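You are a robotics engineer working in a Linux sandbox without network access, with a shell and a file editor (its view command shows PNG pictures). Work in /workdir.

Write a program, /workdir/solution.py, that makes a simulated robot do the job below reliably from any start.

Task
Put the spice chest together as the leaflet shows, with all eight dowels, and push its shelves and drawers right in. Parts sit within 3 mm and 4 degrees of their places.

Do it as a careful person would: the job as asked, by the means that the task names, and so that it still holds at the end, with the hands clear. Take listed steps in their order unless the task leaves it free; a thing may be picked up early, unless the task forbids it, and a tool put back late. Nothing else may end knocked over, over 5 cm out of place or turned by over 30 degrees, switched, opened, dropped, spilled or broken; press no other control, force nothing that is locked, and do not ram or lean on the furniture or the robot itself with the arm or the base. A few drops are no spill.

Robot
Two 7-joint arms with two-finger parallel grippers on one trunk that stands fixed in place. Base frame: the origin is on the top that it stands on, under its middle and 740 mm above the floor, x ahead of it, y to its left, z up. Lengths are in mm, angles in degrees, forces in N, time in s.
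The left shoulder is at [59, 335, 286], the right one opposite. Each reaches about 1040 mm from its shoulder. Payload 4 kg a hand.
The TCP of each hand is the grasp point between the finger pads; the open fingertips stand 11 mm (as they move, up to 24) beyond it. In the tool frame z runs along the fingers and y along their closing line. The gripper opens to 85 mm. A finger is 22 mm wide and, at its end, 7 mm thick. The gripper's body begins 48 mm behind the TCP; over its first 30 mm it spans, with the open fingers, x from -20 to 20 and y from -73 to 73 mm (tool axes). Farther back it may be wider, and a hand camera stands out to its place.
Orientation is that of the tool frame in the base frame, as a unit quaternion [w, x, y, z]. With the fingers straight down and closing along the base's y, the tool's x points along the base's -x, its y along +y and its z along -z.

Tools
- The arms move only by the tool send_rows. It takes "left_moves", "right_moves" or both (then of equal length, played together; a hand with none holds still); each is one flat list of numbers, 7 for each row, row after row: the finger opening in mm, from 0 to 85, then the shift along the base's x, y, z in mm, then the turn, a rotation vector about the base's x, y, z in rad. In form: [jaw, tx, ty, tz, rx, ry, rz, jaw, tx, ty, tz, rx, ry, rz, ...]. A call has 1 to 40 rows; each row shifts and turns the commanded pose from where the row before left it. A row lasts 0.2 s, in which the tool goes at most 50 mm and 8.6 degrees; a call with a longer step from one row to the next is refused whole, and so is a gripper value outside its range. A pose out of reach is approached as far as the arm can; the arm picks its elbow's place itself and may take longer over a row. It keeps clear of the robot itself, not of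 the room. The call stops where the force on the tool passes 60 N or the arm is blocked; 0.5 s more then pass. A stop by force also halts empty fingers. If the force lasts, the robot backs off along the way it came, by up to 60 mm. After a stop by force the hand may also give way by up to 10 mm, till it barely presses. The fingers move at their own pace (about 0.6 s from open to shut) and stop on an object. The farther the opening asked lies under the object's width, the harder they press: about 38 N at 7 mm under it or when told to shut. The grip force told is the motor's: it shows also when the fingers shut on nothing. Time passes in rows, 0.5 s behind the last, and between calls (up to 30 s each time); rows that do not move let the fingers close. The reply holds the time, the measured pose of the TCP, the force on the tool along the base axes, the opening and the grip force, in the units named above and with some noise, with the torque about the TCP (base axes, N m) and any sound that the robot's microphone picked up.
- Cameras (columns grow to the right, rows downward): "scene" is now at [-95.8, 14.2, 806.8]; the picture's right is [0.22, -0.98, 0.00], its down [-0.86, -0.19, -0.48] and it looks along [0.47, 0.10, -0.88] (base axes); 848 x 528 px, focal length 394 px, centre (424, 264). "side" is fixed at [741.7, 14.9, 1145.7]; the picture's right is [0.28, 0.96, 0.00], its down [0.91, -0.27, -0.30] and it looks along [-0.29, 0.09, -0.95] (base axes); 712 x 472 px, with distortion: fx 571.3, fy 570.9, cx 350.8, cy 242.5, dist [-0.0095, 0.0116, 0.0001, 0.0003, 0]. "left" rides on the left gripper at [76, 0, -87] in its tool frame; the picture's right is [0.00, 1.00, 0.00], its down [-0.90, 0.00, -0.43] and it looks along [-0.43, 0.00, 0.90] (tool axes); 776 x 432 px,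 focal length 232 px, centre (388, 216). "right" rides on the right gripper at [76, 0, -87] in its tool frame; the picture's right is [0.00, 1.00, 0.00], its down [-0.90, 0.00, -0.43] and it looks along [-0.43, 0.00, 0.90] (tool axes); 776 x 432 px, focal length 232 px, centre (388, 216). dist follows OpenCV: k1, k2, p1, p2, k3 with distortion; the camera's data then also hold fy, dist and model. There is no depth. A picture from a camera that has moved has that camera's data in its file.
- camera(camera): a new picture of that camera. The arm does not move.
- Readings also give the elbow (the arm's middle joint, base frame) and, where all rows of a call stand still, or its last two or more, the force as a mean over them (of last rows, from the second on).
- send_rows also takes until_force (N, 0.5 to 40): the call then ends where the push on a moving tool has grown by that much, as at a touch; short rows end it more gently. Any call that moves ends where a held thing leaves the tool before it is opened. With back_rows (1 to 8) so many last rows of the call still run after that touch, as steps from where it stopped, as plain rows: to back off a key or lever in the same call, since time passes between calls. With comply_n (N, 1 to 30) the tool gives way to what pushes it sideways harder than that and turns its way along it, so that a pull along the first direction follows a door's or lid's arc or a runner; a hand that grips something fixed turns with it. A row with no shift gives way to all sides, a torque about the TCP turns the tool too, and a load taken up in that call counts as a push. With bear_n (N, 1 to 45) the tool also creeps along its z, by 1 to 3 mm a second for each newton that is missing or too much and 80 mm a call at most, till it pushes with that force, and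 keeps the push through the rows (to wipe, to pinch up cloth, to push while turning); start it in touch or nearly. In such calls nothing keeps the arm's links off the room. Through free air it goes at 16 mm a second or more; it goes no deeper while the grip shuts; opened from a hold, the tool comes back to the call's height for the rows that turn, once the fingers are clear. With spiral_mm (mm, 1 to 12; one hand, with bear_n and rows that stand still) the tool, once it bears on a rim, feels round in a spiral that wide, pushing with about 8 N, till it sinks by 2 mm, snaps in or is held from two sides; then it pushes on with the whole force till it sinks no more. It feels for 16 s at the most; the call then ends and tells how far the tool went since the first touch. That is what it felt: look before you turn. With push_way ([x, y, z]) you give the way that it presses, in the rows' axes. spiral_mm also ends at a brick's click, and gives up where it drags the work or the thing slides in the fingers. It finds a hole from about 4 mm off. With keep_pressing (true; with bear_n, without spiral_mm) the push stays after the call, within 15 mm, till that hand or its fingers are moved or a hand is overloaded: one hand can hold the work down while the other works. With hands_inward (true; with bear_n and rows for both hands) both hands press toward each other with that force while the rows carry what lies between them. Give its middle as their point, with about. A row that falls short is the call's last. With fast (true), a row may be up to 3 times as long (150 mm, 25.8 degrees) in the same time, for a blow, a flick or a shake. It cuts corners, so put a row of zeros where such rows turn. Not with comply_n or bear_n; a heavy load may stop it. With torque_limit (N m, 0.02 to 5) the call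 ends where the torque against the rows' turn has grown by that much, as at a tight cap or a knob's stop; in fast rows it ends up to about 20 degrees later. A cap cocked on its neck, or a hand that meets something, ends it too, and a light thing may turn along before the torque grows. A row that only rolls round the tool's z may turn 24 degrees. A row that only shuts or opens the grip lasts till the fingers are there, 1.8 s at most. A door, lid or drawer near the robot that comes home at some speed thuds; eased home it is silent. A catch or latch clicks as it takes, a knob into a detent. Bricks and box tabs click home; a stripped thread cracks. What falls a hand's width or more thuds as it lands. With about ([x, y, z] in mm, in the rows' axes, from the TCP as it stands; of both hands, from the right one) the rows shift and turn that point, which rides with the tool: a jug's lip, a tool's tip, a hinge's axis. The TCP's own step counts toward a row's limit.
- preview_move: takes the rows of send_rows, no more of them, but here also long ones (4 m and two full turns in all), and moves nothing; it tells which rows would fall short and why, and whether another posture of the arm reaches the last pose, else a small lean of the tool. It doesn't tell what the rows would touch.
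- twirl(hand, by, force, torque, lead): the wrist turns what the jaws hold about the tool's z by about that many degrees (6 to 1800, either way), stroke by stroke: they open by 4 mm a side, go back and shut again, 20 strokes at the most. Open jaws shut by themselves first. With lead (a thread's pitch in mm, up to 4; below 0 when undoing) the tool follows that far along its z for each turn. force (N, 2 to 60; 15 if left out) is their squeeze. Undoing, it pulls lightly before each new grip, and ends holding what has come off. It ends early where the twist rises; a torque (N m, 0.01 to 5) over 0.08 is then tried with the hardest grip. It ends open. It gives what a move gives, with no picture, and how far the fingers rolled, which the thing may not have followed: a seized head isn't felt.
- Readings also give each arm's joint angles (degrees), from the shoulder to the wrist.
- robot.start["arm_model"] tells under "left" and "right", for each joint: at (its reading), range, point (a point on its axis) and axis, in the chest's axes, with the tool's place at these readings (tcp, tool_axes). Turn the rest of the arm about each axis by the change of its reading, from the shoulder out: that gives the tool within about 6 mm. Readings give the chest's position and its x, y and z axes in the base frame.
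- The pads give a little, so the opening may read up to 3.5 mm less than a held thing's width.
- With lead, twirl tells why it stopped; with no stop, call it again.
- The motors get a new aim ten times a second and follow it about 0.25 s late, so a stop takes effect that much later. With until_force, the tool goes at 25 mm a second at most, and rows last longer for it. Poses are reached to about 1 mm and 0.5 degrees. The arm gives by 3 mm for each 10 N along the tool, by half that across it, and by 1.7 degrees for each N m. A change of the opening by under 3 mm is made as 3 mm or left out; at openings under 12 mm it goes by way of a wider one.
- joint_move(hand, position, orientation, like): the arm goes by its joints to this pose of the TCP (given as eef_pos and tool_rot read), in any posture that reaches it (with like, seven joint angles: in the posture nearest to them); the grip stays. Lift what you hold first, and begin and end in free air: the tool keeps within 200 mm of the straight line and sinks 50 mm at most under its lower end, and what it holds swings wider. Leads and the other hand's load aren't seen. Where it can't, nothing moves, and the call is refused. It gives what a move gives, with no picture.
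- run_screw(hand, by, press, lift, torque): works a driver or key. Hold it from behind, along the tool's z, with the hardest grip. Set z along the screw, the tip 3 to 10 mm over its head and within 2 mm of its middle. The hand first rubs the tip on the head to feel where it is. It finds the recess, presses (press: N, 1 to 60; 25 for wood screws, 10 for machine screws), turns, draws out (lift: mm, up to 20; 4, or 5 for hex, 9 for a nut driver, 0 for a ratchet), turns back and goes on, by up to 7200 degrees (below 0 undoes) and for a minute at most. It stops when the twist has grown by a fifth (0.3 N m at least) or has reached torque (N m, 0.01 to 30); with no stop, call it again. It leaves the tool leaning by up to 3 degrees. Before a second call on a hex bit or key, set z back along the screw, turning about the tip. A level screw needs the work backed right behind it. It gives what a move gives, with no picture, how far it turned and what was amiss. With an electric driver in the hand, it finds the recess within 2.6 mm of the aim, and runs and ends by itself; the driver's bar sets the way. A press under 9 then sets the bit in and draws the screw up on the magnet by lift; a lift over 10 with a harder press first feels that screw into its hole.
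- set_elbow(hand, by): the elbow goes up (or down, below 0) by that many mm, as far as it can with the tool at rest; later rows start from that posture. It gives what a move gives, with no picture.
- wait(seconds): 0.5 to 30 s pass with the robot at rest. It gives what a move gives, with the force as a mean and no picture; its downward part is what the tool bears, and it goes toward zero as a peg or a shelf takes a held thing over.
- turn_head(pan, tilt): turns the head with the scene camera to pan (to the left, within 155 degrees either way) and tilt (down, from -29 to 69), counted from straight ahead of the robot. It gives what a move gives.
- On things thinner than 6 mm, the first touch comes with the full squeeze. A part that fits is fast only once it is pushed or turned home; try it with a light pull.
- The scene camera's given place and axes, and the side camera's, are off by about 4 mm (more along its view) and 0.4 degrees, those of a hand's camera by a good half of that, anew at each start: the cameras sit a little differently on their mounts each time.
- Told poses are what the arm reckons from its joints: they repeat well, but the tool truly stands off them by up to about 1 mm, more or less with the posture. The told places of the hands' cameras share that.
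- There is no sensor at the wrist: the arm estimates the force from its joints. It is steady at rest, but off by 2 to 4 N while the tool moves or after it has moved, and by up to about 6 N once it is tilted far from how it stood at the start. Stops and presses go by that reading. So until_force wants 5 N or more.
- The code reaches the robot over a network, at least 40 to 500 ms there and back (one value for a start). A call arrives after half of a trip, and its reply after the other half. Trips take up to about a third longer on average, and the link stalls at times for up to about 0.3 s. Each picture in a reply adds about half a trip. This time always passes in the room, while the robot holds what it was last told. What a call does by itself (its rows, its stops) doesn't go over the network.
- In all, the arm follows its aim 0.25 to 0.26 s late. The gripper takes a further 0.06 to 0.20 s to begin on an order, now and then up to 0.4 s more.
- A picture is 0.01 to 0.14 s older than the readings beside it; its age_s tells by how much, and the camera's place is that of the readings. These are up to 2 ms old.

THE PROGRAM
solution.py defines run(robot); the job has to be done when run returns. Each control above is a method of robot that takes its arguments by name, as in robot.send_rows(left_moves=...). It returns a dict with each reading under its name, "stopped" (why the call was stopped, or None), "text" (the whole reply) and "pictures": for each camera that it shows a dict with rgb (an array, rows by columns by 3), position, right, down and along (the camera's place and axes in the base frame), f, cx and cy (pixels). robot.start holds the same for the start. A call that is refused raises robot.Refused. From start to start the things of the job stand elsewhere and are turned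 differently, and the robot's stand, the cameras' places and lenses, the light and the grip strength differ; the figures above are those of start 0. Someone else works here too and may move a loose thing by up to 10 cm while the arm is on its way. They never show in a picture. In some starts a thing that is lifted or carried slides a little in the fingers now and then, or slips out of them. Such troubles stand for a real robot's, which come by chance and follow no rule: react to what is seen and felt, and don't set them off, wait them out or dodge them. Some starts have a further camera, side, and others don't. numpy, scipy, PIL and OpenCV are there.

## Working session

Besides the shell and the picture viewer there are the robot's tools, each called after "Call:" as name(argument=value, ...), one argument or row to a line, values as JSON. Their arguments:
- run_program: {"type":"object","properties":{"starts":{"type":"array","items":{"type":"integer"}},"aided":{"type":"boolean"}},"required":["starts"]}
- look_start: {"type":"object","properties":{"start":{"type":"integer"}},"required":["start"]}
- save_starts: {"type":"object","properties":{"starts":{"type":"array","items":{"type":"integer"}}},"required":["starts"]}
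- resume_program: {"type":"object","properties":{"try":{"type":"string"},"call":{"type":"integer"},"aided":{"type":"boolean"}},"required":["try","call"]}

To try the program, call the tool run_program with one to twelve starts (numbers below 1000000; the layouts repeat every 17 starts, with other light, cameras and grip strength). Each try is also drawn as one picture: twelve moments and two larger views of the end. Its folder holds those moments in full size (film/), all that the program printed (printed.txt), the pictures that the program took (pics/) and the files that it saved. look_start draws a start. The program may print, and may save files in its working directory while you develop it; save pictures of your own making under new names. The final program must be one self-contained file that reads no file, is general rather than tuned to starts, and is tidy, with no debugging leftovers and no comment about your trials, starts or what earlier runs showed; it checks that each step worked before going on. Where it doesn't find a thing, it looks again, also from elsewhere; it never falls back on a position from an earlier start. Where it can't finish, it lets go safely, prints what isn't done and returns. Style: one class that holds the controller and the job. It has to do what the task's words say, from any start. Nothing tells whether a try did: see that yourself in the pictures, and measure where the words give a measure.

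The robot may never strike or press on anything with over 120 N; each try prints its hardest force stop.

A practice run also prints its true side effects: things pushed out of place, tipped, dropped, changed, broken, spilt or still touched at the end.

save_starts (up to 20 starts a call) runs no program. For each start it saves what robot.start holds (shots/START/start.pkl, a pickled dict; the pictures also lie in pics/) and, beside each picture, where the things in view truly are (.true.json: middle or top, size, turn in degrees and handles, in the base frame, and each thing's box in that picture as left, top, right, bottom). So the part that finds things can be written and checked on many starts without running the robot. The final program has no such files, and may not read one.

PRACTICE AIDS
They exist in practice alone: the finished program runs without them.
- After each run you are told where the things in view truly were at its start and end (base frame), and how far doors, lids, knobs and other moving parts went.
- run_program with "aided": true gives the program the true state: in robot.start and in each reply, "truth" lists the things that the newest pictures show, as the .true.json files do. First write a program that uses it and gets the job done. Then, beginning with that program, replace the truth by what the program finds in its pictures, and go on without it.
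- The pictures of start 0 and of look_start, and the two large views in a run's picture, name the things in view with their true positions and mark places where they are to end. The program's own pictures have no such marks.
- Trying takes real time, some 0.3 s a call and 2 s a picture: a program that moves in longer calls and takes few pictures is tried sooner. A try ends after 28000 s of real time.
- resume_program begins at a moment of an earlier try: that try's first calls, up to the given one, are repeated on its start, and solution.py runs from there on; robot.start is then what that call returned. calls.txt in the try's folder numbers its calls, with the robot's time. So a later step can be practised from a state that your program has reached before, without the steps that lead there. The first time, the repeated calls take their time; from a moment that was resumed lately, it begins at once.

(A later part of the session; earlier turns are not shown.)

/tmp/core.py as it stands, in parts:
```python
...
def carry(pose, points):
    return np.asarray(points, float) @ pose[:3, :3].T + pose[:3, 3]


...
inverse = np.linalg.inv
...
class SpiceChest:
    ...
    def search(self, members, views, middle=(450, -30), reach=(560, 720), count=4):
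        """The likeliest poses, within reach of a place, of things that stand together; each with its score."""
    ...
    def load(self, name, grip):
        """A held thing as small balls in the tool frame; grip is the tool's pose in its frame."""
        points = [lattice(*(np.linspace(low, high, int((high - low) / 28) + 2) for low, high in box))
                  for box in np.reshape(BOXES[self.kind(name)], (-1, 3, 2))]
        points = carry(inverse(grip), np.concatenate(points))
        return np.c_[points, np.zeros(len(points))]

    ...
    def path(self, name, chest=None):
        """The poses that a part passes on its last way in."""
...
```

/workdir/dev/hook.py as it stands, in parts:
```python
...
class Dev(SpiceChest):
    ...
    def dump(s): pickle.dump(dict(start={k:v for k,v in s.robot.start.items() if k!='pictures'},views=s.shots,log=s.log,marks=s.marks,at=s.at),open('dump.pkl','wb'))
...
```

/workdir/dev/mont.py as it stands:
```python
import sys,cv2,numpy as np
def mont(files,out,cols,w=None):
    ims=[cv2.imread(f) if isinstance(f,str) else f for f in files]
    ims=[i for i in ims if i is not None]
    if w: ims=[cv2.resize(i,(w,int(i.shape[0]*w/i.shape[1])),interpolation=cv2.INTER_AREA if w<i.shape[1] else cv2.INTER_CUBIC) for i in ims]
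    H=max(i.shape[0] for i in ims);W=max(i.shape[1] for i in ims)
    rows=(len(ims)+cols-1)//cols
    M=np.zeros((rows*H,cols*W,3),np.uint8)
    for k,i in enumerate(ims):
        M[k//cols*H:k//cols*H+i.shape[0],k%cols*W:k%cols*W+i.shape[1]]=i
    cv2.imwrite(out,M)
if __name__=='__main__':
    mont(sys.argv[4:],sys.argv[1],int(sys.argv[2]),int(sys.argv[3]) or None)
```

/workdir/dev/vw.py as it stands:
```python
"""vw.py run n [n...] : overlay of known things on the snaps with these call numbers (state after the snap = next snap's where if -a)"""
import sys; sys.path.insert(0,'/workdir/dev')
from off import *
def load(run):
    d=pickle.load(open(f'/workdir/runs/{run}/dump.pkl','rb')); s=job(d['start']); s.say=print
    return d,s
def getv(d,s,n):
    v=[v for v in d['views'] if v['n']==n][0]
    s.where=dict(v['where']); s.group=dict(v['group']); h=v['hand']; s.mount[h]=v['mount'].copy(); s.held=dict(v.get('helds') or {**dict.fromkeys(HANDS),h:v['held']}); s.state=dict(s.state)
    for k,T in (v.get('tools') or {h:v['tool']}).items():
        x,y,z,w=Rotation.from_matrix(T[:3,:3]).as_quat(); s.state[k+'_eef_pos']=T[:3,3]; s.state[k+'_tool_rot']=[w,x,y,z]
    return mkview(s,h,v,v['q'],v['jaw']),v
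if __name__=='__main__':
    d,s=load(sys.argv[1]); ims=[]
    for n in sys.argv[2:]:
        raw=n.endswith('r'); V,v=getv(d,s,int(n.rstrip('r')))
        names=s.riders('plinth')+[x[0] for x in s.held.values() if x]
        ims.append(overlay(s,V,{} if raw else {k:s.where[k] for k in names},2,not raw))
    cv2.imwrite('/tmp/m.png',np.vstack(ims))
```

View /tmp/m.png

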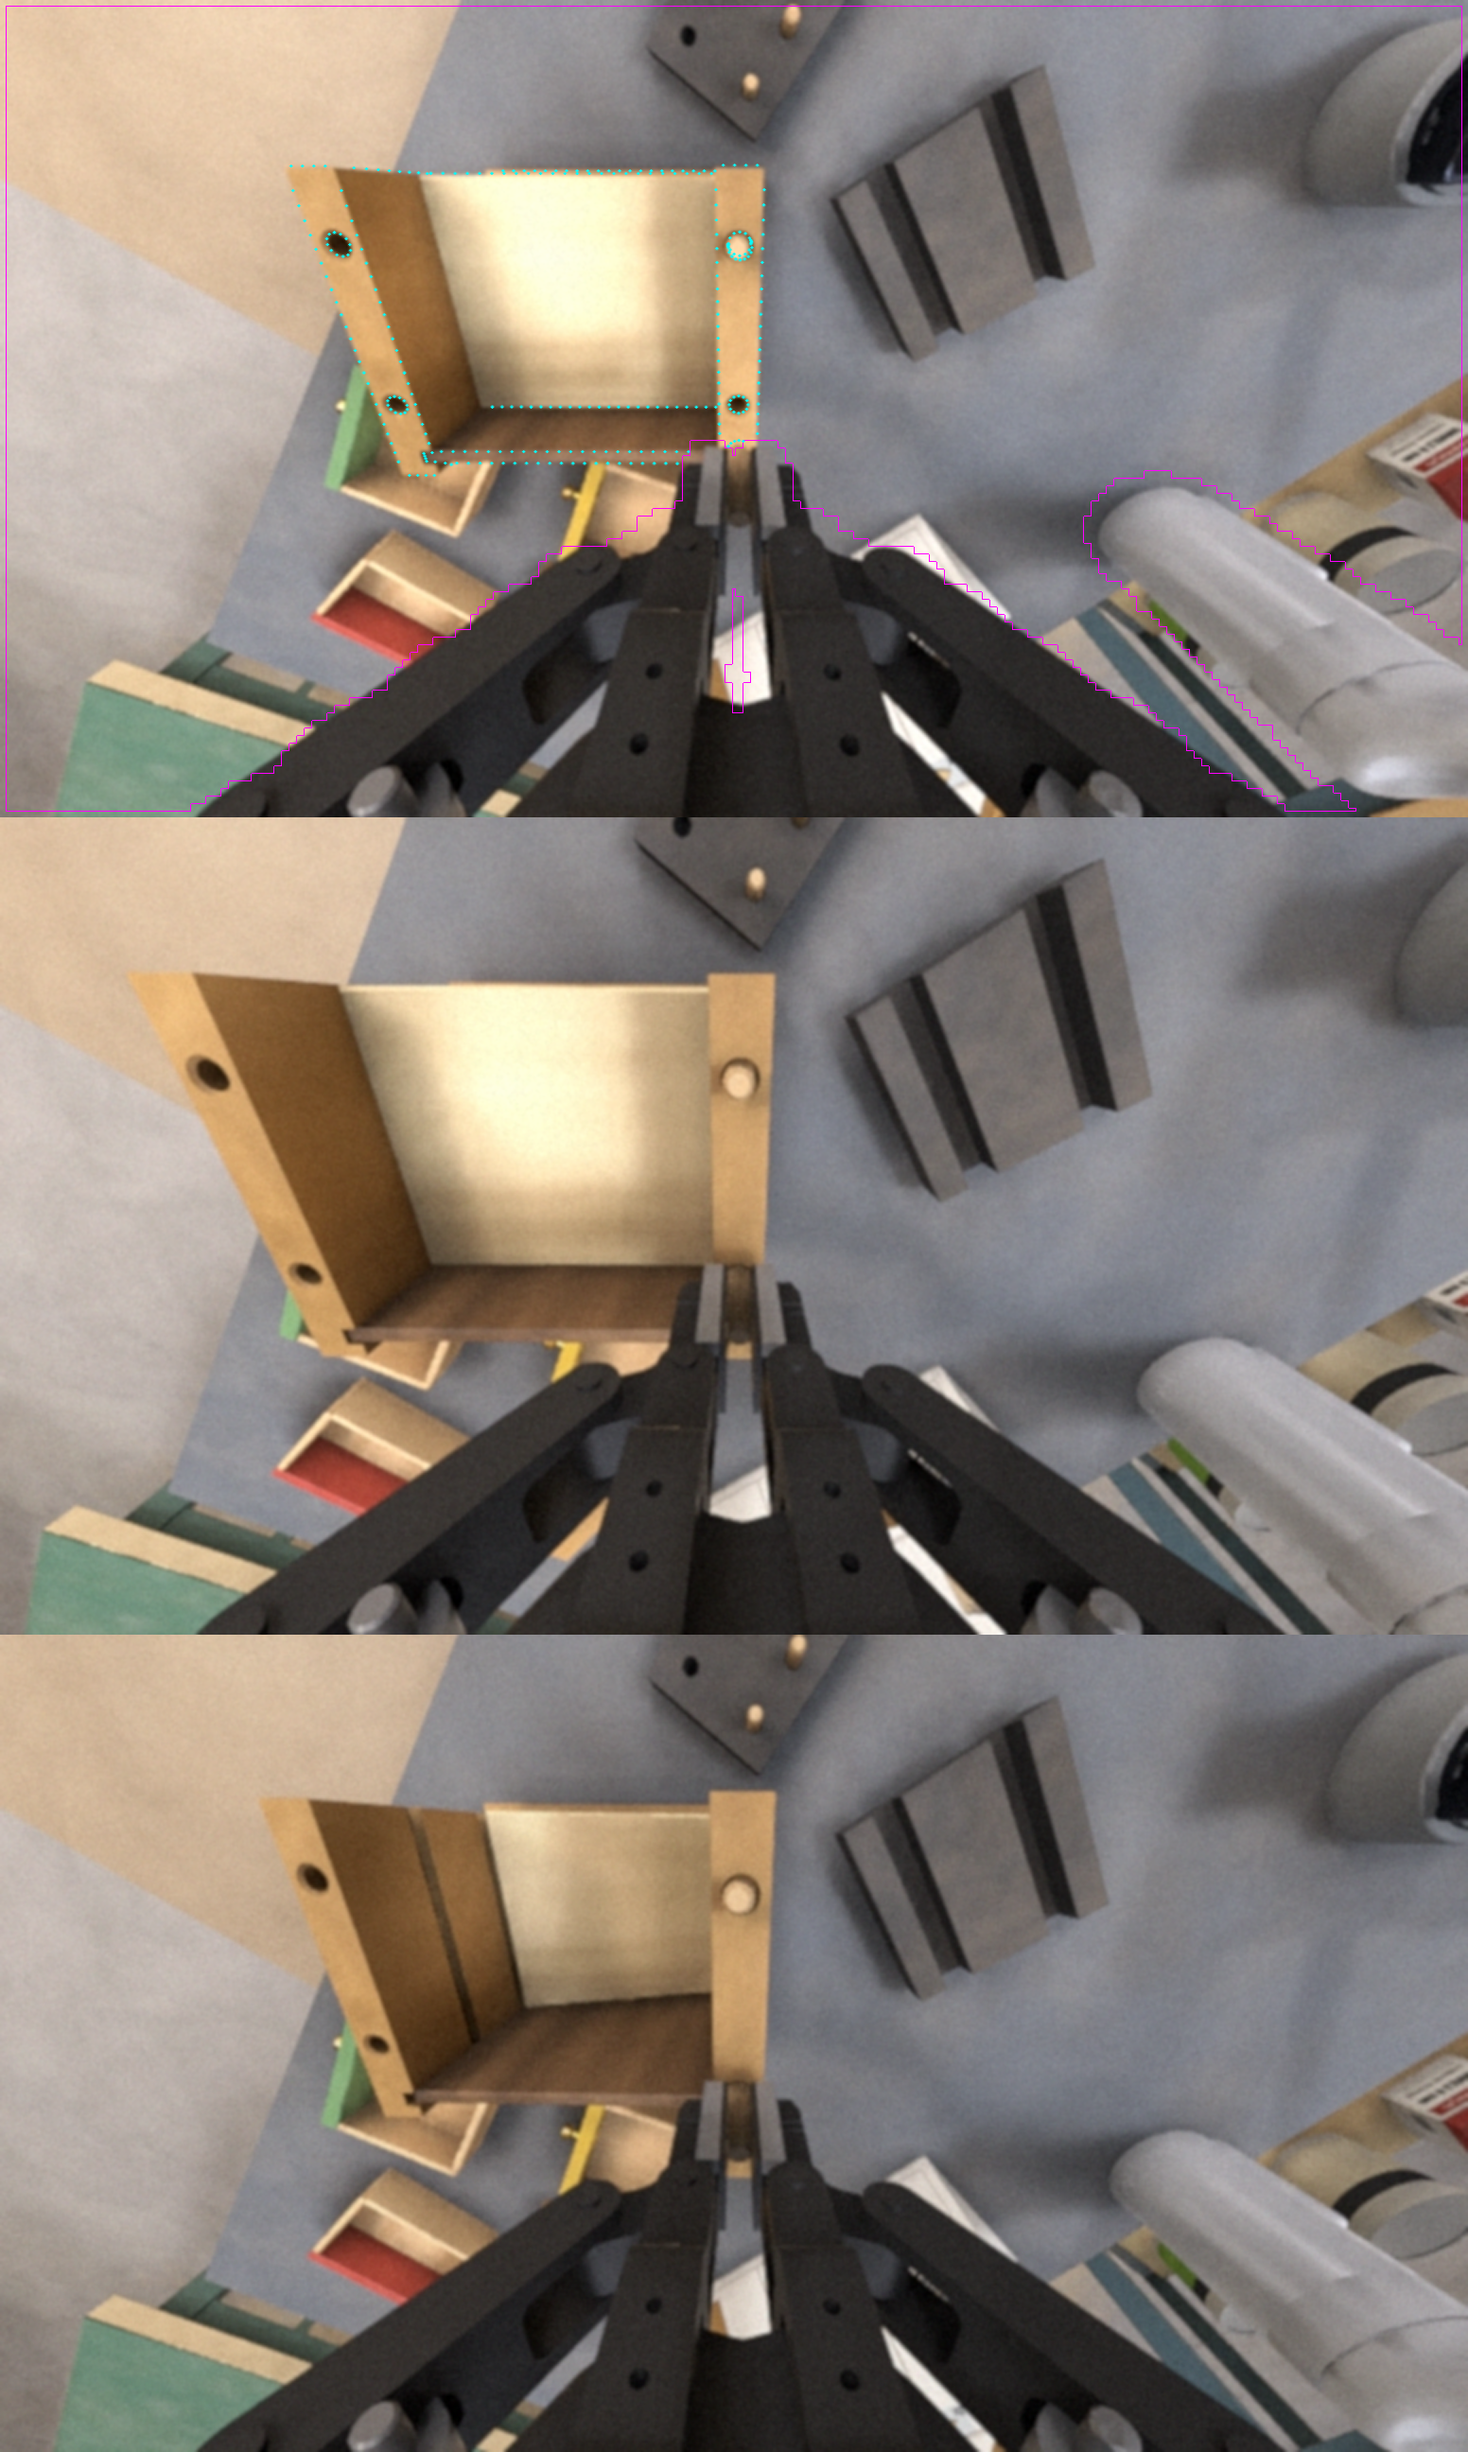

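```bash
cd /workdir && sed -n '326,344p' runs/027_start64/calls.txt | cut -c1-250; python3 dev/vw.py 027_start64 328r 336r 341r; python3 -c "
import cv2; m=cv2.imread('/tmp/m.png'); h=m.shape[0]//3
cv2.imwrite('/tmp/m.png',cv2.vconcat([m[i*h+100:i*h+700,200:1352] for i in range(3)]))"
```

```text
326 485.7 s camera
327 487.0 s send_rows
328 487.3 s camera
329 487.7 s camera
330 489.0 s send_rows
331 490.1 s send_rows
332 491.1 s send_rows
333 492.1 s send_rows
334 500.9 s send_rows
335 504.8 s send_rows
336 505.1 s camera
337 505.6 s camera
338 509.0 s send_rows
339 510.2 s send_rows
340 511.3 s send_rows
341 511.6 s camera
342 512.0 s camera
343 513.0 s camera
344 514.2 s camera
```

View /tmp/m.png

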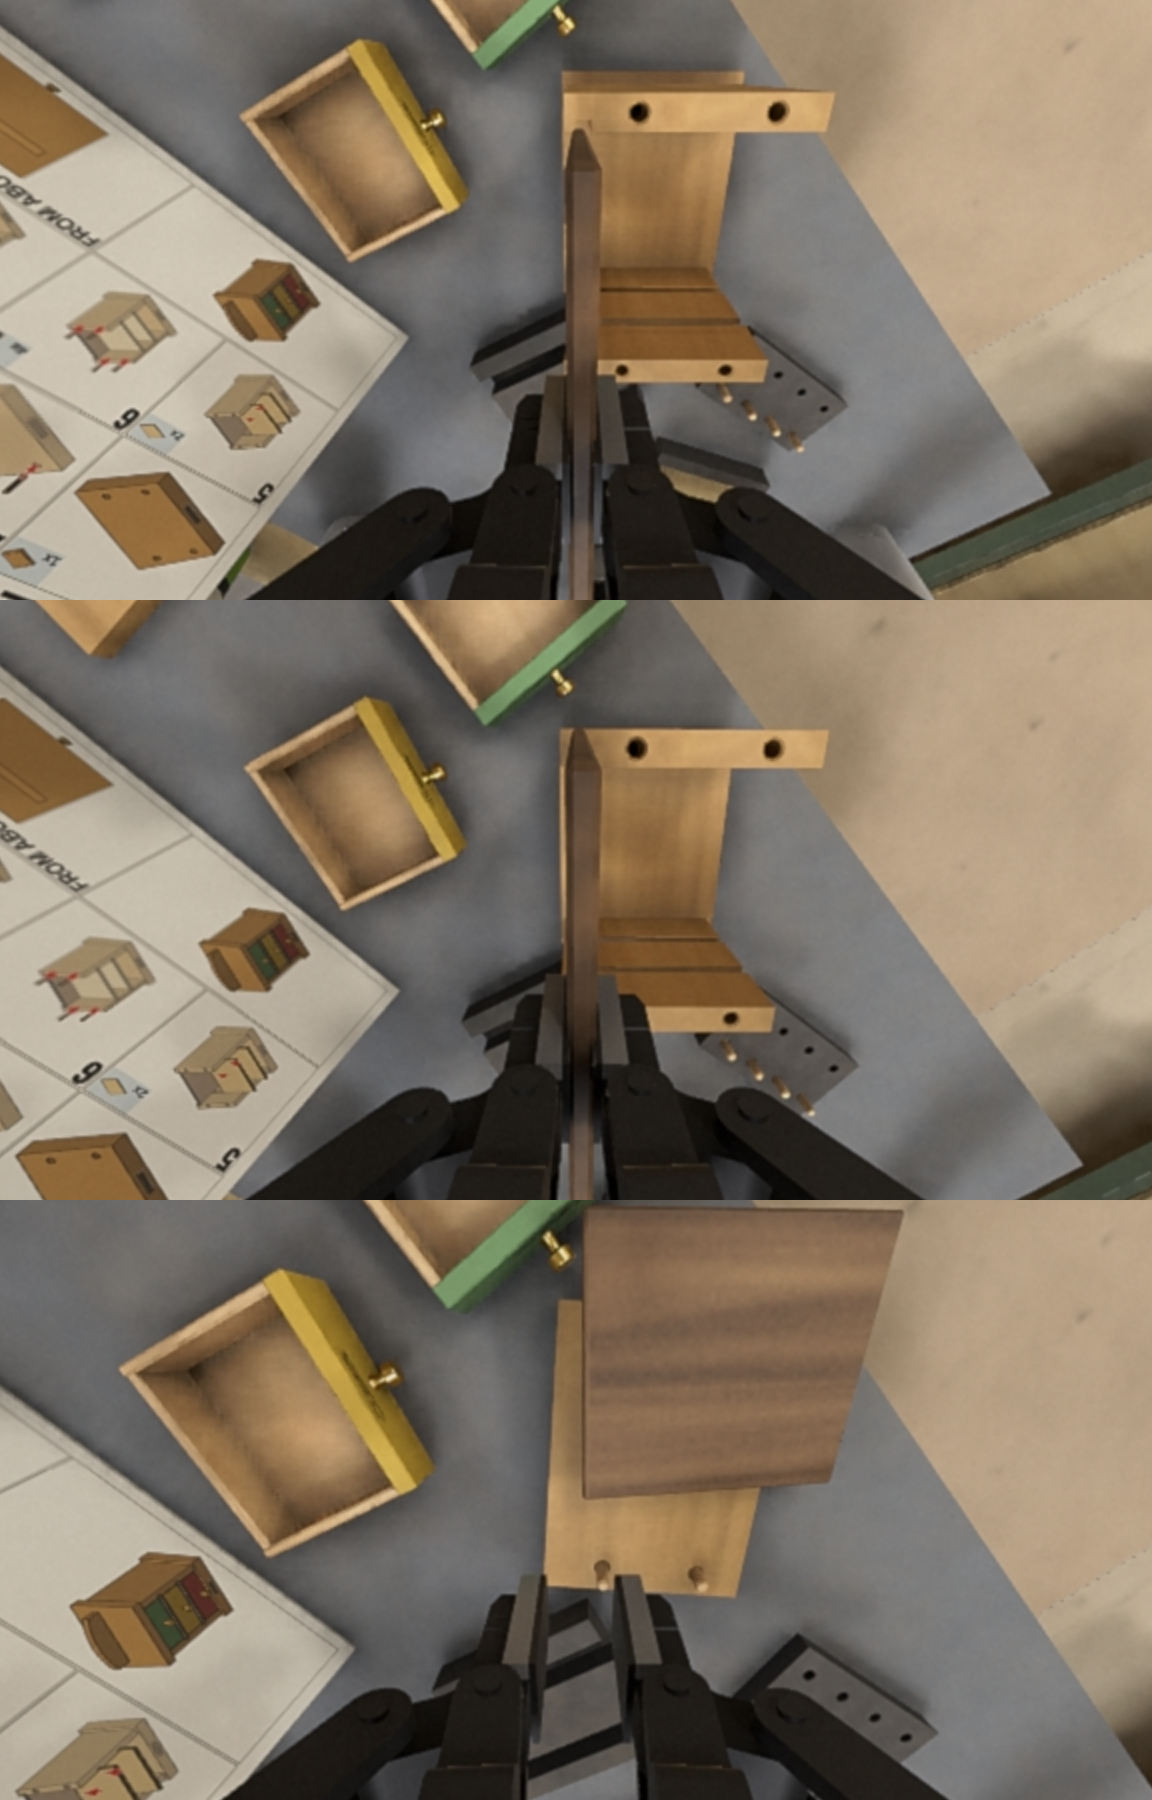

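```bash
cd /workdir && cat dev/off.py | head -50; python3 - <<'E'
import re,glob
rows=[]
for f in sorted(glob.glob('runs/02[0-47]_*/log.txt')):
    L=open(f).read().split('\n')
    for i,l in enumerate(L):
        if ' depth ' in l and 'grip q' in L[i-1]:
            prof=L[i-2].split('side')[0].split()[1:]
            pre=next((L[j] for j in range(i-3,i-8,-1) if 'grip q' in L[j]),'')
            g=lambda s:(lambda m:(float(m[1]),float(m[2].split()[2])) if m else (0,0))(re.search(r'grip q (\S+) \d+ \[(.*)\]',s))
            rows.append((f[5:16],l.split('@')[0],'side' if 'refine side' in L[i-3] else 'pl',g(pre),g(L[i-1]),round(float(l.split()[-1]),1),prof[-2],len(prof)))
import numpy as np
print(len(rows))
for r in rows:
    gone=float(r[6].split('/')[0])
    if abs(r[3][1])>1.5 or abs(r[4][1])>1.5 or gone<6.8 or r[5]<3.5: print(r)
print(np.percentile([float(r[6].split('/')[0]) for r in rows],[0,5,25,50,75,100]))
E
```

```text
import sys,glob,pickle,types,numpy as np,cv2,time,json
np.set_printoptions(precision=2,suppress=True,linewidth=220)
sys.path.insert(0,'/workdir/dev')
from mont import mont
SRC=''.join(open(f).read() for f in sorted(glob.glob('/workdir/src/*.py')))
open('/tmp/core.py','w').write(SRC); sys.path.insert(0,'/tmp')
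import core
from core import *
def job(start): return SpiceChest(types.SimpleNamespace(start=start))
def mkview(s,h,pic,q,jaw=None):
    s.state=dict(s.state)
    for k in HANDS: s.state[k+'_joint angles']=q[k]
    if isinstance(jaw,dict): s.state.update({k+'_opening':j for k,j in jaw.items()})
    elif jaw is not None: s.state[h+'_opening']=jaw
    return s.view(h,pic)
def survey(f):
    d=pickle.load(open(f,'rb')); s=job(d['start'])
    return s,[mkview(s,v['hand'],v,v['q']) for v in d['views']],d['start'].get('truth')
def overlay(s,v,poses,zoom=2,mask=True,crop=None):
    im=cv2.resize(np.clip(v['rgb'],0,255).astype(np.uint8)[:,:,::-1],None,fx=zoom,fy=zoom,interpolation=cv2.INTER_CUBIC)
    if mask:
        cs,_=cv2.findContours(cv2.resize(v['clear'],None,fx=zoom,fy=zoom,interpolation=0),cv2.RETR_LIST,cv2.CHAIN_APPROX_SIMPLE); cv2.drawContours(im,cs,-1,(255,0,255),1)
    al={**s.where,**poses}; sol=s.solids([n for n in al if s.kind(n)!='dowel'],al); P=[]
    for n,T in poses.items():
        o=s.outlines[s.kind(n)].copy(); o[:,:3]=carry(T,o[:,:3]); o[:,3:12]=(o[:,3:12].reshape(-1,3)@T[:3,:3].T).reshape(-1,9)
        e=s.edges(v,o,sol,2)
        if e:
            for p in s.project(v,o[e['index'],:3]): cv2.circle(im,(int((p[0]*zoom-.5)*8),int((p[1]*zoom-.5)*8)),8,(255,255,0),-1,cv2.LINE_AA,3); P.append(p*zoom)
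    if crop and P:
        a=np.maximum(np.min(P,0)-crop,0).astype(int); b=(np.max(P,0)+crop).astype(int); im=im[a[1]:b[1],a[0]:b[0]]
    return im
def xy(T): return np.r_[T[:3,3],heading(T)]
def truth_groups(tr):
    g=lambda n:[t for t in tr if t['name']==n]; F=lambda p,yaw:shift(p[0],p[1],0)@turn('z',yaw); o={}
    t=g('chest plinth')[0]; o['plinth']=F(t['centre'],t['yaw'])
    if g('chest top'): t=g('chest top')[0]; o['top']=F(t['centre'],t['yaw'])
    if g('spice drawer'): t=g('spice drawer')[0]; o['drawer red']=F(t['centre'],t['yaw'])@shift(0,9,0)
    t=g('fluted dowel'); o['block']=F(np.mean([u['centre'] for u in t],0),t[0]['yaw'])
    t=g('chest side'); o['siderack']=F(np.mean([u['centre'] for u in t],0),t[0]['yaw'])
    t=g('chest shelf'); o['shelfrack']=F(np.mean([u['centre'] for u in t],0),t[0]['yaw'])@shift(0,29,0)
    return o
def members(G):
    return {n:T@p for g,T in G.items() for n,p in GROUPS[g].items()}
def layout(n):
    d=pickle.load(open(f'/workdir/dev/lay/lay_start{n}.pkl','rb')); s=job(d['start']); s.where=d['where']; s.group=d['group']; s.say=lambda *a:None
    for h in HANDS: s.state[h+'_joint angles']=s.rest(h)
    s.table=np.concatenate(s.footprints([n for n in s.where if n not in FIXED]))
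    return s
def plan_view(s,extra=(),title='',k=0.36):
    im=np.full((int(1200*k),int(1450*k),3),255,np.uint8); P=lambda p:(int((800-p[1])*k),int((1050-p[0])*k))
128
('020_start35', '70', 'pl', (0.56, -2.78), (0.63, 0.17), 3.8, '6.7/18', 5)
('020_start35', '110', 'pl', (0.48, -3.11), (0.6, 0.51), 8.1, '10.5/13', 5)
('020_start38', '75', 'pl', (0.68, -2.13), (0.65, 8.33), 13.8, '8.5/15', 6)
('020_start38', '148', 'pl', (0.63, -0.54), (0.61, 7.77), 15.1, '10.3/9', 4)
('020_start38', '180', 'pl', (0.57, -2.85), (0.47, 2.15), 4.9, '7.9/16', 5)
('020_start38', '430', 'side', (0.52, -10.15), (0.52, 1.21), 5.5, '7.4/24', 5)
('020_start38', '515', 'side', (0.45, -2.31), (0.75, -0.01), 7.6, '10.6/11', 5)
('020_start39', '181', 'pl', (0.76, -4.62), (0.89, 4.41), 6.1, '4.6/17', 4)
('020_start39', '408', 'side', (0.75, -2.92), (0.76, 3.83), 7.9, '7.0/18', 5)
('020_start39', '495', 'side', (0.85, -3.54), (0.58, 4.0), 6.5, '5.5/17', 4)
('020_start39', '533', 'side', (0.79, -2.81), (0.78, 2.59), 11.2, '11.6/17', 7)
('020_start42', '70', 'pl', (0.7, -0.17), (0.84, 5.32), 13.5, '11.1/12', 5)
('020_start42', '394', 'side', (0.75, -2.47), (0.77, 1.91), 5.1, '5.7/16', 5)
('020_start42', '435', 'side', (0.66, -2.21), (0.65, 1.72), 8.3, '9.6/15', 5)
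('020_start42', '475', 'side', (0.79, -2.07), (0.86, 1.5), 8.7, '9.9/15', 6)
('024_start51', '109', 'pl', (0.65, -3.08), (0.6, 3.69), 6.8, '6.1/18', 6)
('024_start51', '146', 'pl', (0.65, -2.88), (0.38, 1.98), 2.9, '5.9/15', 4)
('024_start51', '184', 'pl', (0.68, -2.49), (0.61, -2.77), 2.4, '8.2/17', 5)
('024_start51', '195', 'pl', (0.66, 10.66), (0.67, -0.02), 6.9, '10.6/-1', 3)
('024_start51', '414', 'side', (0.43, 0.14), (0.64, 6.79), 14.7, '10.9/12', 5)
('024_start51', '451', 'side', (0.65, -2.23), (0.54, 0.92), 4.6, '6.6/16', 4)
('024_start51', '492', 'side', (0.51, -1.95), (0.72, 3.04), 10.1, '10.0/19', 7)
('024_start51', '532', 'side', (0.48, -3.33), (0.56, 0.49), 6.5, '8.8/17', 5)
('024_start53', '93', 'pl', (0.81, -2.62), (0.65, 2.22), 7.5, '8.3/17', 6)
('024_start53', '131', 'pl', (0.55, -1.25), (0.67, 6.57), 15.3, '11.7/11', 6)
('024_start53', '208', 'pl', (0.8, -0.56), (0.94, 7.29), 13.0, '8.8/18', 6)
('024_start53', '438', 'side', (0.67, -1.35), (0.73, 7.19), 14.9, '10.7/13', 5)
('024_start54', '398', 'side', (0.74, -2.15), (0.75, 1.78), 7.5, '8.8/17', 6)
('024_start54', '480', 'side', (0.77, -2.73), (0.81, 8.47), 13.0, '7.5/18', 7)
('024_start57', '414', 'side', (0.61, -0.48), (0.58, 5.7), 14.1, '11.6/11', 5)
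('024_start57', '488', 'side', (0.58, -2.16), (0.63, 2.0), 10.1, '10.9/12', 7)
('024_start57', '532', 'side', (0.66, -3.26), (0.76, 3.62), 6.8, '6.2/17', 7)
('024_start58', '240', 'pl', (0.67, -2.53), (0.74, 2.14), 7.3, '8.2/17', 6)
('024_start58', '522', 'side', (0.67, -9.04), (0.74, 8.51), 13.7, '8.2/25', 6)
('024_start62', '454', 'side', (0.58, -0.13), (0.52, 7.19), 15.2, '11.0/0', 3)
('024_start62', '493', 'side', (0.59, -3.52), (0.47, 10.28), 7.8, '10.8/14', 6)
('024_start62', '536', 'side', (0.63, -1.5), (0.68, 2.57), 9.8, '10.2/11', 5)
('027_start60', '112', 'pl', (0.7, -3.05), (0.71, 3.03), 8.2, '8.1/16', 6)
('027_start60', '151', 'pl', (0.75, -3.2), (0.7, 2.6), 7.5, '7.9/16', 6)
('027_start60', '452', 'side', (0.73, 0.17), (0.81, 1.76), 9.9, '11.1/11', 5)
('027_start60', '569', 'side', (0.63, -2.77), (0.77, 1.83), 6.0, '7.1/18', 4)
('027_start61', '109', 'pl', (0.67, -2.33), (0.7, 2.29), 5.5, '6.1/16', 4)
('027_start61', '532', 'side', (0.67, -2.14), (0.84, 1.71), 7.3, '8.6/17', 6)
('027_start63', '148', 'pl', (0.53, -0.07), (0.78, 7.98), 16.9, '11.9/13', 5)
('027_start65', '114', 'pl', (0.5, -1.7), (0.83, -1.27), 4.7, '8.9/17', 6)
('027_start65', '155', 'pl', (0.75, -9.9), (0.96, 4.78), 9.0, '7.2/27', 5)
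('027_start65', '195', 'pl', (0.48, -0.45), (0.7, 8.99), 16.9, '10.9/9', 5)
('027_start65', '423', 'side', (0.45, -9.9), (0.64, -0.09), 6.8, '9.9/16', 7)
('027_start65', '466', 'side', (0.4, -1.21), (0.65, 4.7), 11.4, '9.7/18', 6)
('027_start65', '508', 'side', (0.55, -10.0), (0.89, 10.06), 15.2, '8.1/28', 6)
('027_start66', '115', 'pl', (0.69, -1.31), (0.71, 1.81), 7.7, '8.8/15', 5)
('027_start66', '607', 'side', (0.82, -10.71), (0.88, 9.07), 11.7, '5.7/30', 6)
('027_start67', '147', 'pl', (0.7, -1.25), (0.58, 2.29), 9.0, '9.6/17', 6)
('027_start67', '409', 'side', (0.59, -2.07), (0.84, 2.63), 6.2, '6.6/17', 5)
('027_start67', '452', 'side', (0.43, -0.04), (0.57, -6.44), 0.6, '10.1/15', 6)
('027_start67', '462', 'side', (0.62, -0.06), (0.59, -0.84), -8.3, '-4.3/56', 2)
('027_start67', '472', 'side', (0.58, -0.16), (0.52, 0.17), -9.3, '-6.4/56', 2)
('027_start67', '485', 'side', (0.59, 5.4), (0.51, -8.52), -11.5, '0.1/24', 3)
[-6.4   5.77  8.2   9.95 10.6  12.3 ]
```

```bash
cd /workdir && grep -h -B60 'MARK the back' runs/02[047]_*/log.txt | grep -E 'corners|slid|grip q .* [0-9]+ ' | awk '/corners|slid/' | cut -c1-170 | head -50
```

```text
313@407    corners [-63.75   0.68  12.07  69.23   0.9   10.04] lag [ 0.79 -0.28  0.92  0.03  0.05  0.1 ] [ 0.8  0.1 -0.1]
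314@410    slid [-0.18 -0.15  1.96  0.17 -0.04  0.1 ] [-0.6  1.4  3.4]
335@482    corners [-64.98   0.39  11.87  68.02   1.13  11.49] lag [ 0.49  0.13  0.75  0.05 -0.1   0.04] [-1.   0.3  2.1]
336@486    slid [ 0.57  0.37  0.17  0.05 -0.1   0.04] [-3.2  0.4  3.3]
296@400    corners [-68.13   0.21  10.45  64.86  -0.62  12.4 ] lag [ 0.27 -0.26  1.15  0.08  0.07  0.28] [-1.6  0.1  0.1]
297@403    slid [-0.1  -0.28  2.02  0.09 -0.16  0.16] [-1.1  0.5  5. ]
311@574    corners [-67.17   0.74  10.05  65.83   0.42  10.8 ] lag [-0.36 -0.23  0.91 -0.16  0.14  0.2 ] [-0.4  0.2 -1.1]
312@580    slid [-0.56  0.07  2.39 -0.18 -0.09  0.2 ] [0.2 0.1 1.7]
421@614    corners [-67.6    2.39  11.37  65.38   0.6   13.1 ] lag [ 0.72  0.69  0.98 -0.05 -0.09  0.21] [-2.2 -0.2 -1.3]
422@617    slid [ 0.18  0.78  0.85 -0.05 -0.09  0.1 ] [-0.6 -0.8 -3.4]
307@419    corners [-74.64   0.32   1.45  58.18   0.03   8.31] lag [ 0.67 -0.05  5.05 -0.02  0.61  0.2 ] [ 0.2 -1.3  6.5]
323@440    corners [-73.45  -0.98   6.07  59.41   0.24  12.04] lag [-0.5   0.18  5.75  0.23  0.38  0.16] [-0.3 -0.3  6.6]
338@460    corners [-69.21  -0.18  10.57  63.77  -0.63  12.65] lag [-1.27 -0.43  3.85  0.09 -0.02  0.23] [-1.3 -0.9  1.2]
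339@464    slid [-0.74 -0.39  5.04 -0.02 -0.12  0.11] [-3.  -0.7  4.5]
347@568    corners [-68.52  -0.5    9.87  64.46  -0.    11.76] lag [-0.58  0.42  0.75 -0.37  0.14  0.02] [ 1.6  2.4 -1.7]
348@572    slid [-0.53 -0.55  4.93  0.34 -0.03 -0.09] [-2.5  0.4  4.9]
307@532    corners [-64.95   0.48  10.95  68.05   0.74   9.64] lag [ 0.4   0.47  1.59 -0.16 -0.2   0.06] [ 2.2 -0.3 -2.2]
308@537    slid [-0.02  0.61  2.59 -0.11 -0.3   0.05] [ 2.  -0.3  0.3]
317@481    corners [-65.74   1.22  10.47  67.26  -0.12  10.31] lag [-0.05 -0.93  1.41  0.11 -0.18  0.26] [-0.4  1.3  0.6]
318@485    slid [ 0.32  0.35  3.02  0.21 -0.23  0.24] [-1.6  0.   5. ]
315@501    corners [-64.53   0.45  13.66  68.47   1.48  13.89] lag [-0.67  0.36  1.44 -0.12  0.16  0.27] [-0.8 -0.7 -1.5]
316@505    slid [-0.11  0.53  1.37  0.26 -0.32  0.02] [0.6 1.4 1.7]
394@628    corners [-66.97   0.14  11.24  66.03  -0.49  11.87] lag [ 0.43  0.06  0.59 -0.03 -0.04  0.24] [ 0.2 -0.3 -0.3]
395@633    slid [ 0.42 -0.63  1.53  0.1  -0.14  0.24] [-1.4 -0.2  3.3]
302@412    corners [-68.55   1.14  11.9   64.44   0.01  12.76] lag [-0.16 -0.04  0.98  0.03 -0.15  0.01] [ 0.1 -0.3  0.7]
303@415    slid [ 0.07  0.2   1.45  0.03 -0.15 -0.1 ] [ 0.6 -0.8  2. ]
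```

```bash
cd /workdir && cat > dev/held.py <<'E'
"""true offset of held parts at every hand snap, against the program's belief before that snap"""
import sys; sys.path.insert(0,'/workdir/dev')
from off import *
MID={'dowel':(0,0,17.5),'side':(0,0,74),'back':(0,0,73.5),'shelf':(0,0,4),'top':(0,0,27),'drawer':(0,-9,21.5),'plinth':(0,0,13)}
for f in sorted(sum((glob.glob(f'/workdir/runs/{p}/dump.pkl') for p in sys.argv[2:]),[])):
    d=pickle.load(open(f,'rb')); out={}
    for v in d['views']:
        if v['held'] and v['truth'] and v['held'][0].startswith(sys.argv[1]):
            name=v['held'][0]; k=name.split()[0]; W=v['where'][name]; c=carry(W,MID[k]); T=[t for t in v['truth'] if k in t['name']]
            if not T: continue
            t=min(T,key=lambda t:np.linalg.norm(t['centre']-c)); R=v['tool']
            out.setdefault(name,[]).append((v['n'],carry(inverse(R),t['centre']).round(1),((t['centre']-c)@R[:3,:3]).round(1),t['tilt']))
    for name,L in out.items():
        P=np.array([l[1] for l in L]); E=np.array([l[2] for l in L]); tl=[min(l[3],180-l[3]) for l in L]
        if np.abs(E[0]).max()>2 or np.ptp(P,axis=0).max()>2.5 or (k=='dowel' and max(tl)>2): print(f[14:25],name,' | '.join('%d %s e%s t%d'%l for l in L[:5]).replace('  ',' '))
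E
python3 dev/held.py dowel '02[047]_*' | cut -c1-200
```

```text
020_start39 dowel 6 174 [-2.6 -0.2 21.4] e[-2.4 -0.2 0.1] t0 | 181 [-1.9 0.2 21. ] e[-1.7 0.2 4.3] t0
027_start65 dowel 4 144 [-0. -0.7 20.2] e[-0.1 -0.7 -0.7] t0 | 155 [ 0.3 -0. 15.8] e[ 0.2 -0.  4.8] t5
027_start66 dowel 5 595 [-1. -0.6 20.6] e[-0.5 -0.6 0.1] t0 | 607 [-0.9 -0.4 14.1] e[-0.5 -0.4 4.3] t1
027_start67 dowel 3 440 [ 0.  1.5 20.6] e[ 0.2 1.5 -0.4] t1 | 452 [-0.8 0.7 20.4] e[-0.6 0.7 -0.6] t0 | 454 [-0.5 1.4 20.1] e[-0.3 1.4 5.5] t0 | 462 [-0.6 1.3 13.7] e[-0.4 1.3 -0.8] t1 | 464 [-0.1 0.3
```

```bash
cd /workdir && for k in side back shelf top drawer; do echo "== $k"; python3 dev/held.py $k '02[047]_*' | cut -c1-230; done
```

```text
== side
020_start39 side left 223 [-4.8 0.2 71.1] e[0.3 0.2 5.2] t1 | 226 [-5. -0.5 71.8] e[-0.8 -0.8 0.2] t0 | 240 [-5.2 -0.9 72.2] e[-0.4 -0.9 -0.1] t0
027_start64 side right 289 [-2.6 -0.2 68.4] e[ 2.4 -0.2 2.5] t179 | 293 [-3.7 -1.1 65.6] e[ 0.6 -1.5 -3. ] t179 | 308 [-3.3 -0.6 65.4] e[ 1.7 -0.6 -0.4] t179
027_start66 side left 237 [ 3.3 -1.1 71.4] e[-1.7 -1.1 5.4] t0 | 240 [ 2.9 -0.4 70.7] e[-0.9 0.8 -1.7] t0 | 257 [ 3.1 -0.3 70.8] e[-0.6 0.4 -0.7] t0
027_start66 side right 272 [ 5.2 -0.3 66.2] e[-0.2 -0.3 0.4] t180 | 275 [ 4.5 0.2 65.4] e[-1.4 -0. -0.7] t179 | 285 [ 4. -0.1 64.9] e[-2.2 -0.9 -0.1] t178 | 288 [ 4.1 -0. 65.3] e[-1. -0.8 0.6] t178 | 301 [ 2.3 0.3 64.8] e[-3.5 -0.
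== back
020_start35 back 297 [-23.7  0.1 67.5] e[-1.3 0.1 4.9] t1 | 300 [-24.1 -0.3 67.3] e[-2.7 -0.5 2.7] t3 | 308 [-24.1 -0.6 66.6] e[ 1.3 0.3 -1. ] t0
024_start62 back 306 [-1.5 -0.2 67.2] e[-6.4 0.2 -2.1] t4 | 309 [-2.1 -0.4 66.3] e[-2.8 0.3 -0.5] t4 | 314 [-1.7 -0.2 67.3] e[-1.2 0.3 -0.8] t5 | 322 [-6.1 -0.2 66.2] e[-7.  0.4 -1.8] t6 | 325 [-5.2 0. 66.1] e[-3.6 0.1 -2.5] t5
== shelf
027_start66 shelf 1 467 [24.6 -0. 48.6] e[ 9.5 -0.  2.9] t180 | 471 [24.  0.1 49.1] e[ 1. -0.1 0.4] t180 | 479 [23.6 0.4 48.9] e[-1.  0.3 0.6] t180
== top
024_start54 top 553 [ 1. 21.2 17.9] e[ 1. -0.8 -0.5] t0 | 557 [ 0.6 20.5 25.4] e[ 0. -0.8 7.3] t0 | 569 [ 0.8 20.5 26.3] e[ 0.8 -0.8 0.9] t0
027_start66 top 707 [ 8.1 21.2 28.8] e[ 1.2 -0.8 9.8] t5 | 713 [ 8.2 20.9 28.8] e[ 1.2 -0.3 0.1] t1 | 724 [ 8.3 20.4 28.8] e[ 1.1 -0.9 0.1] t0
== drawer
020_start38 drawer yellow 638 [364.8 404.5 181.8] e[354.2 347. 157.7] t0 | 642 [384.2 381.1 182.1] e[373.1 323.8 157.2] t0 | 647 [339.5 404.8 174.1] e[328.9 347.1 148.2] t0
020_start38 drawer red 674 [-0.6 59.3 20.8] e[ 4.7 -0.7 1.8] t0 | 689 [-11.2 -57.4 23.7] e[-0.5 0.1 -0.1] t1 | 695 [-10.8 -57.8 23.9] e[0.5 0.1 0.3] t2 | 702 [-11.3 -58.  23.8] e[ 0.2 0.2 -0. ] t2
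020_start38 drawer green 729 [ 67.6 169.6 45.6] e[ 55.4 227.1 23.6] t0 | 744 [-109.9 -58.5 154.2] e[-98.9 -1. 130.6] t0 | 749 [-109.1 -54.5 149. ] e[-97.6  3.6 125.4] t0 | 757 [-88.9 -61.3 144.7] e[-77.4 -2.9 121.7] t0
020_start39 drawer green 598 [ 218.2 -386.7 111.5] e[ 228.9 -329.2  87.2] t0 | 604 [ 199.3 -404.9 121.2] e[ 211.2 -346.8  96. ] t0 | 612 [ 244.8 -386.9 112.9] e[ 257.1 -329.  88. ] t0
020_start39 drawer yellow 639 [ 207.9 -388.6  61.4] e[ 218.6 -331.1  37.3] t0 | 642 [ 189.9 -405.6  69.8] e[ 201.6 -347.7  44.7] t0 | 647 [ 234.6 -388.2  63.4] e[ 246.4 -330.2  38.4] t0
020_start39 drawer red 691 [ -0.9 -58.5 18.8] e[-0.7 -1. -2.6] t1 | 696 [ -0.6 -58.3 19.1] e[ 0.5 -0.6 2.4] t4 | 704 [ -1.1 -57.9 18.5] e[ 0.2 -0.1 1.1] t1
020_start42 drawer red 627 [-15. -57.5 18.1] e[ 0.8 -0.  4.3] t2 | 643 [-12.1 -58.8 28.8] e[-1. -1.3 4.8] t4 | 649 [-11.6 -58.4 28.9] e[ 0.6 -0.7 1.1] t2 | 654 [-11.9 -58.9 28.2] e[ 0. -0.8 -0.6] t1
020_start42 drawer green 680 [ 9.8 -58.6 23.8] e[-2.6 -1.1 1.9] t0 | 696 [-11.2 -58.6 25.6] e[-0.4 -1.1 1.9] t0 | 700 [-11.6 -58.8 25.4] e[ 0.3 -0.8 -0.7] t1 | 705 [-11.2 -58.3 25. ] e[ 0.4 0.1 -1. ] t1
024_start51 drawer yellow 607 [-196.4 -314.5 144.1] e[-185.1 -372.  120.2] t0 | 612 [-166.9 -322.9 136.8] e[-155.8 -381.1 112.2] t0 | 619 [-172.5 -312.1 137.8] e[-161.4 -370.9 113.6] t0
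024_start51 drawer green 647 [-184.1 -315.4 195.3] e[-173.2 -372.9 170.9] t0 | 650 [-152. -326.3 191.9] e[-139.1 -383.2 163.8] t0 | 658 [-156.2 -317.9 191.2] e[-143.9 -374.2 163.6] t0
024_start51 drawer red 684 [10.2 58.1 19.7] e[-1.4 0.6 -1.7] t1 | 699 [-12.  58.4 24.6] e[-1.5 0.9 0.4] t1 | 705 [-12.  59.  24.2] e[-0.7 0.7 -0.7] t1 | 711 [-11.1 58.3 24.4] e[ 0.5 -0.5 -0.9] t1
024_start53 drawer red 680 [11.5 58.1 21.4] e[-1.  0.6 -0.2] t0 | 693 [-12.2 58.5 26. ] e[-1.4 1.  2. ] t0 | 697 [-11.6 57.8 24.6] e[ 1.1 -0.1 -0.5] t1 | 702 [-11.6 58.9 25.2] e[0.1 0.7 0.3] t1
024_start54 drawer green 597 [-404.8 -513.  243.2] e[-394.5 -455.5 218.8] t0 | 600 [-432.4 -487.4 242.2] e[-421.4 -429.6 216.8] t0 | 607 [-382.2 -514.6 231.4] e[-371.3 -456.5 205.8] t0 | 610 [-401.9 -513.5 235.9] e[-390.8 -454.9 2
024_start54 drawer yellow 649 [-417.2 -396.5 192.7] e[-406.3 -454.  168.4] t0 | 652 [-381.5 -421.4 177.3] e[-370.4 -479.5 153.6] t0 | 658 [-395.5 -394.8 175.7] e[-384.3 -452.7 152.1] t0
024_start54 drawer red 685 [ 5.9 57.9 25.2] e[0.3 0.4 0.5] t1 | 705 [-11.3 -58.7 24.6] e[-0.3 -1.2 0.6] t1 | 708 [-11.2 -58.9 25.1] e[ 0.1 -0.9 1.4] t1 | 713 [-11. -58.7 24.9] e[ 0.6 -0. -1. ] t1
024_start57 drawer green 632 [-447.3 -364.5 249.6] e[-436.7 -307.  225.7] t0 | 635 [-462.7 -338.  250.6] e[-450.4 -280.5 224.5] t0 | 640 [-421.3 -367.9 241.7] e[-409.2 -310.2 216.7] t0
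024_start58 drawer red 819 [11.5 58.4 20.8] e[-1.  0.9 -1. ] t0 | 836 [-10.6 -58.2 23.8] e[-0.2 -0.7 0.3] t1 | 841 [-10.7 -58.7 24.3] e[ 1.3 -0.9 -0.6] t2 | 847 [-10.4 -58.7 23.4] e[ 1.2 -0.6 -1.8] t2
027_start60 drawer yellow 639 [ 227.9 -279.5  54.2] e[ 238.3 -337.  30.5] t0 | 645 [ 253.7 -259.8  48.3] e[ 264.7 -317.8  24.5] t0 | 653 [ 252.7 -280.7  46.5] e[ 264.1 -338.9  23.5] t0
027_start60 drawer green 682 [ 237.6 -279.2 103.9] e[ 249.1 -336.7  80. ] t0 | 686 [ 258.8 -260.2 110.5] e[ 272.6 -318.2  84.9] t0 | 694 [ 261.5 -280.3 110.2] e[ 275. -338.7  84.4] t0
027_start61 drawer green 602 [ 283.4 -425.3  97.3] e[ 294.1 -367.8  73.5] t0 | 608 [ 261.4 -446.4 106.3] e[ 272.2 -388.5  82.9] t0 | 615 [ 307.2 -427.9  96.3] e[ 318.2 -370.1  72.3] t0
027_start61 drawer yellow 641 [ 272.9 -425.  45.3] e[ 283.8 -367.5  20.9] t0 | 647 [ 251.8 -447.5  55.9] e[ 263.6 -389.7  30.5] t0 | 655 [ 296.3 -427.9  45.3] e[ 308.3 -370.  19.7] t0
027_start61 drawer red 682 [-5.9 59.6 18.4] e[-0.4 -0.4 -0.9] t0 | 697 [-11.4 -57.4 23.9] e[-0.4 0.1 -0.6] t1 | 703 [-11.6 -57.9 24.3] e[ 0.1 -0.2 -0.2] t2 | 709 [-11.5 -57.7 24.6] e[0. 0.3 0.1] t1
027_start65 drawer yellow 628 [ -95.3 -361.3 119.5] e[ -84.8 -418.8  95.3] t0 | 631 [ -60.2 -362.  116.5] e[ -48.9 -420.5  90.5] t0 | 637 [ -69.6 -359.6 117.8] e[ -57.9 -418.3  92.2] t0
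027_start65 drawer green 667 [ -76.4 -475.3 172.9] e[ -65.6 -417.8 148.9] t0 | 671 [-102.7 -471.8 176.5] e[ -91.4 -413.9 152.2] t0 | 677 [ -49.2 -476.4 163.8] e[ -37.5 -418.3 139.2] t0
027_start65 drawer red 703 [ 3.9 58.1 24.6] e[-1.8 0.6 0.3] t0 | 720 [-12.2 -58.8 23.9] e[-1.2 -1.3 -0. ] t1 | 726 [-11.9 -58.2 23.7] e[-0.4 -0.3 -0.5] t1 | 731 [-11.5 -58.7 24.3] e[ 0.2 -0.8 0.1] t1
```

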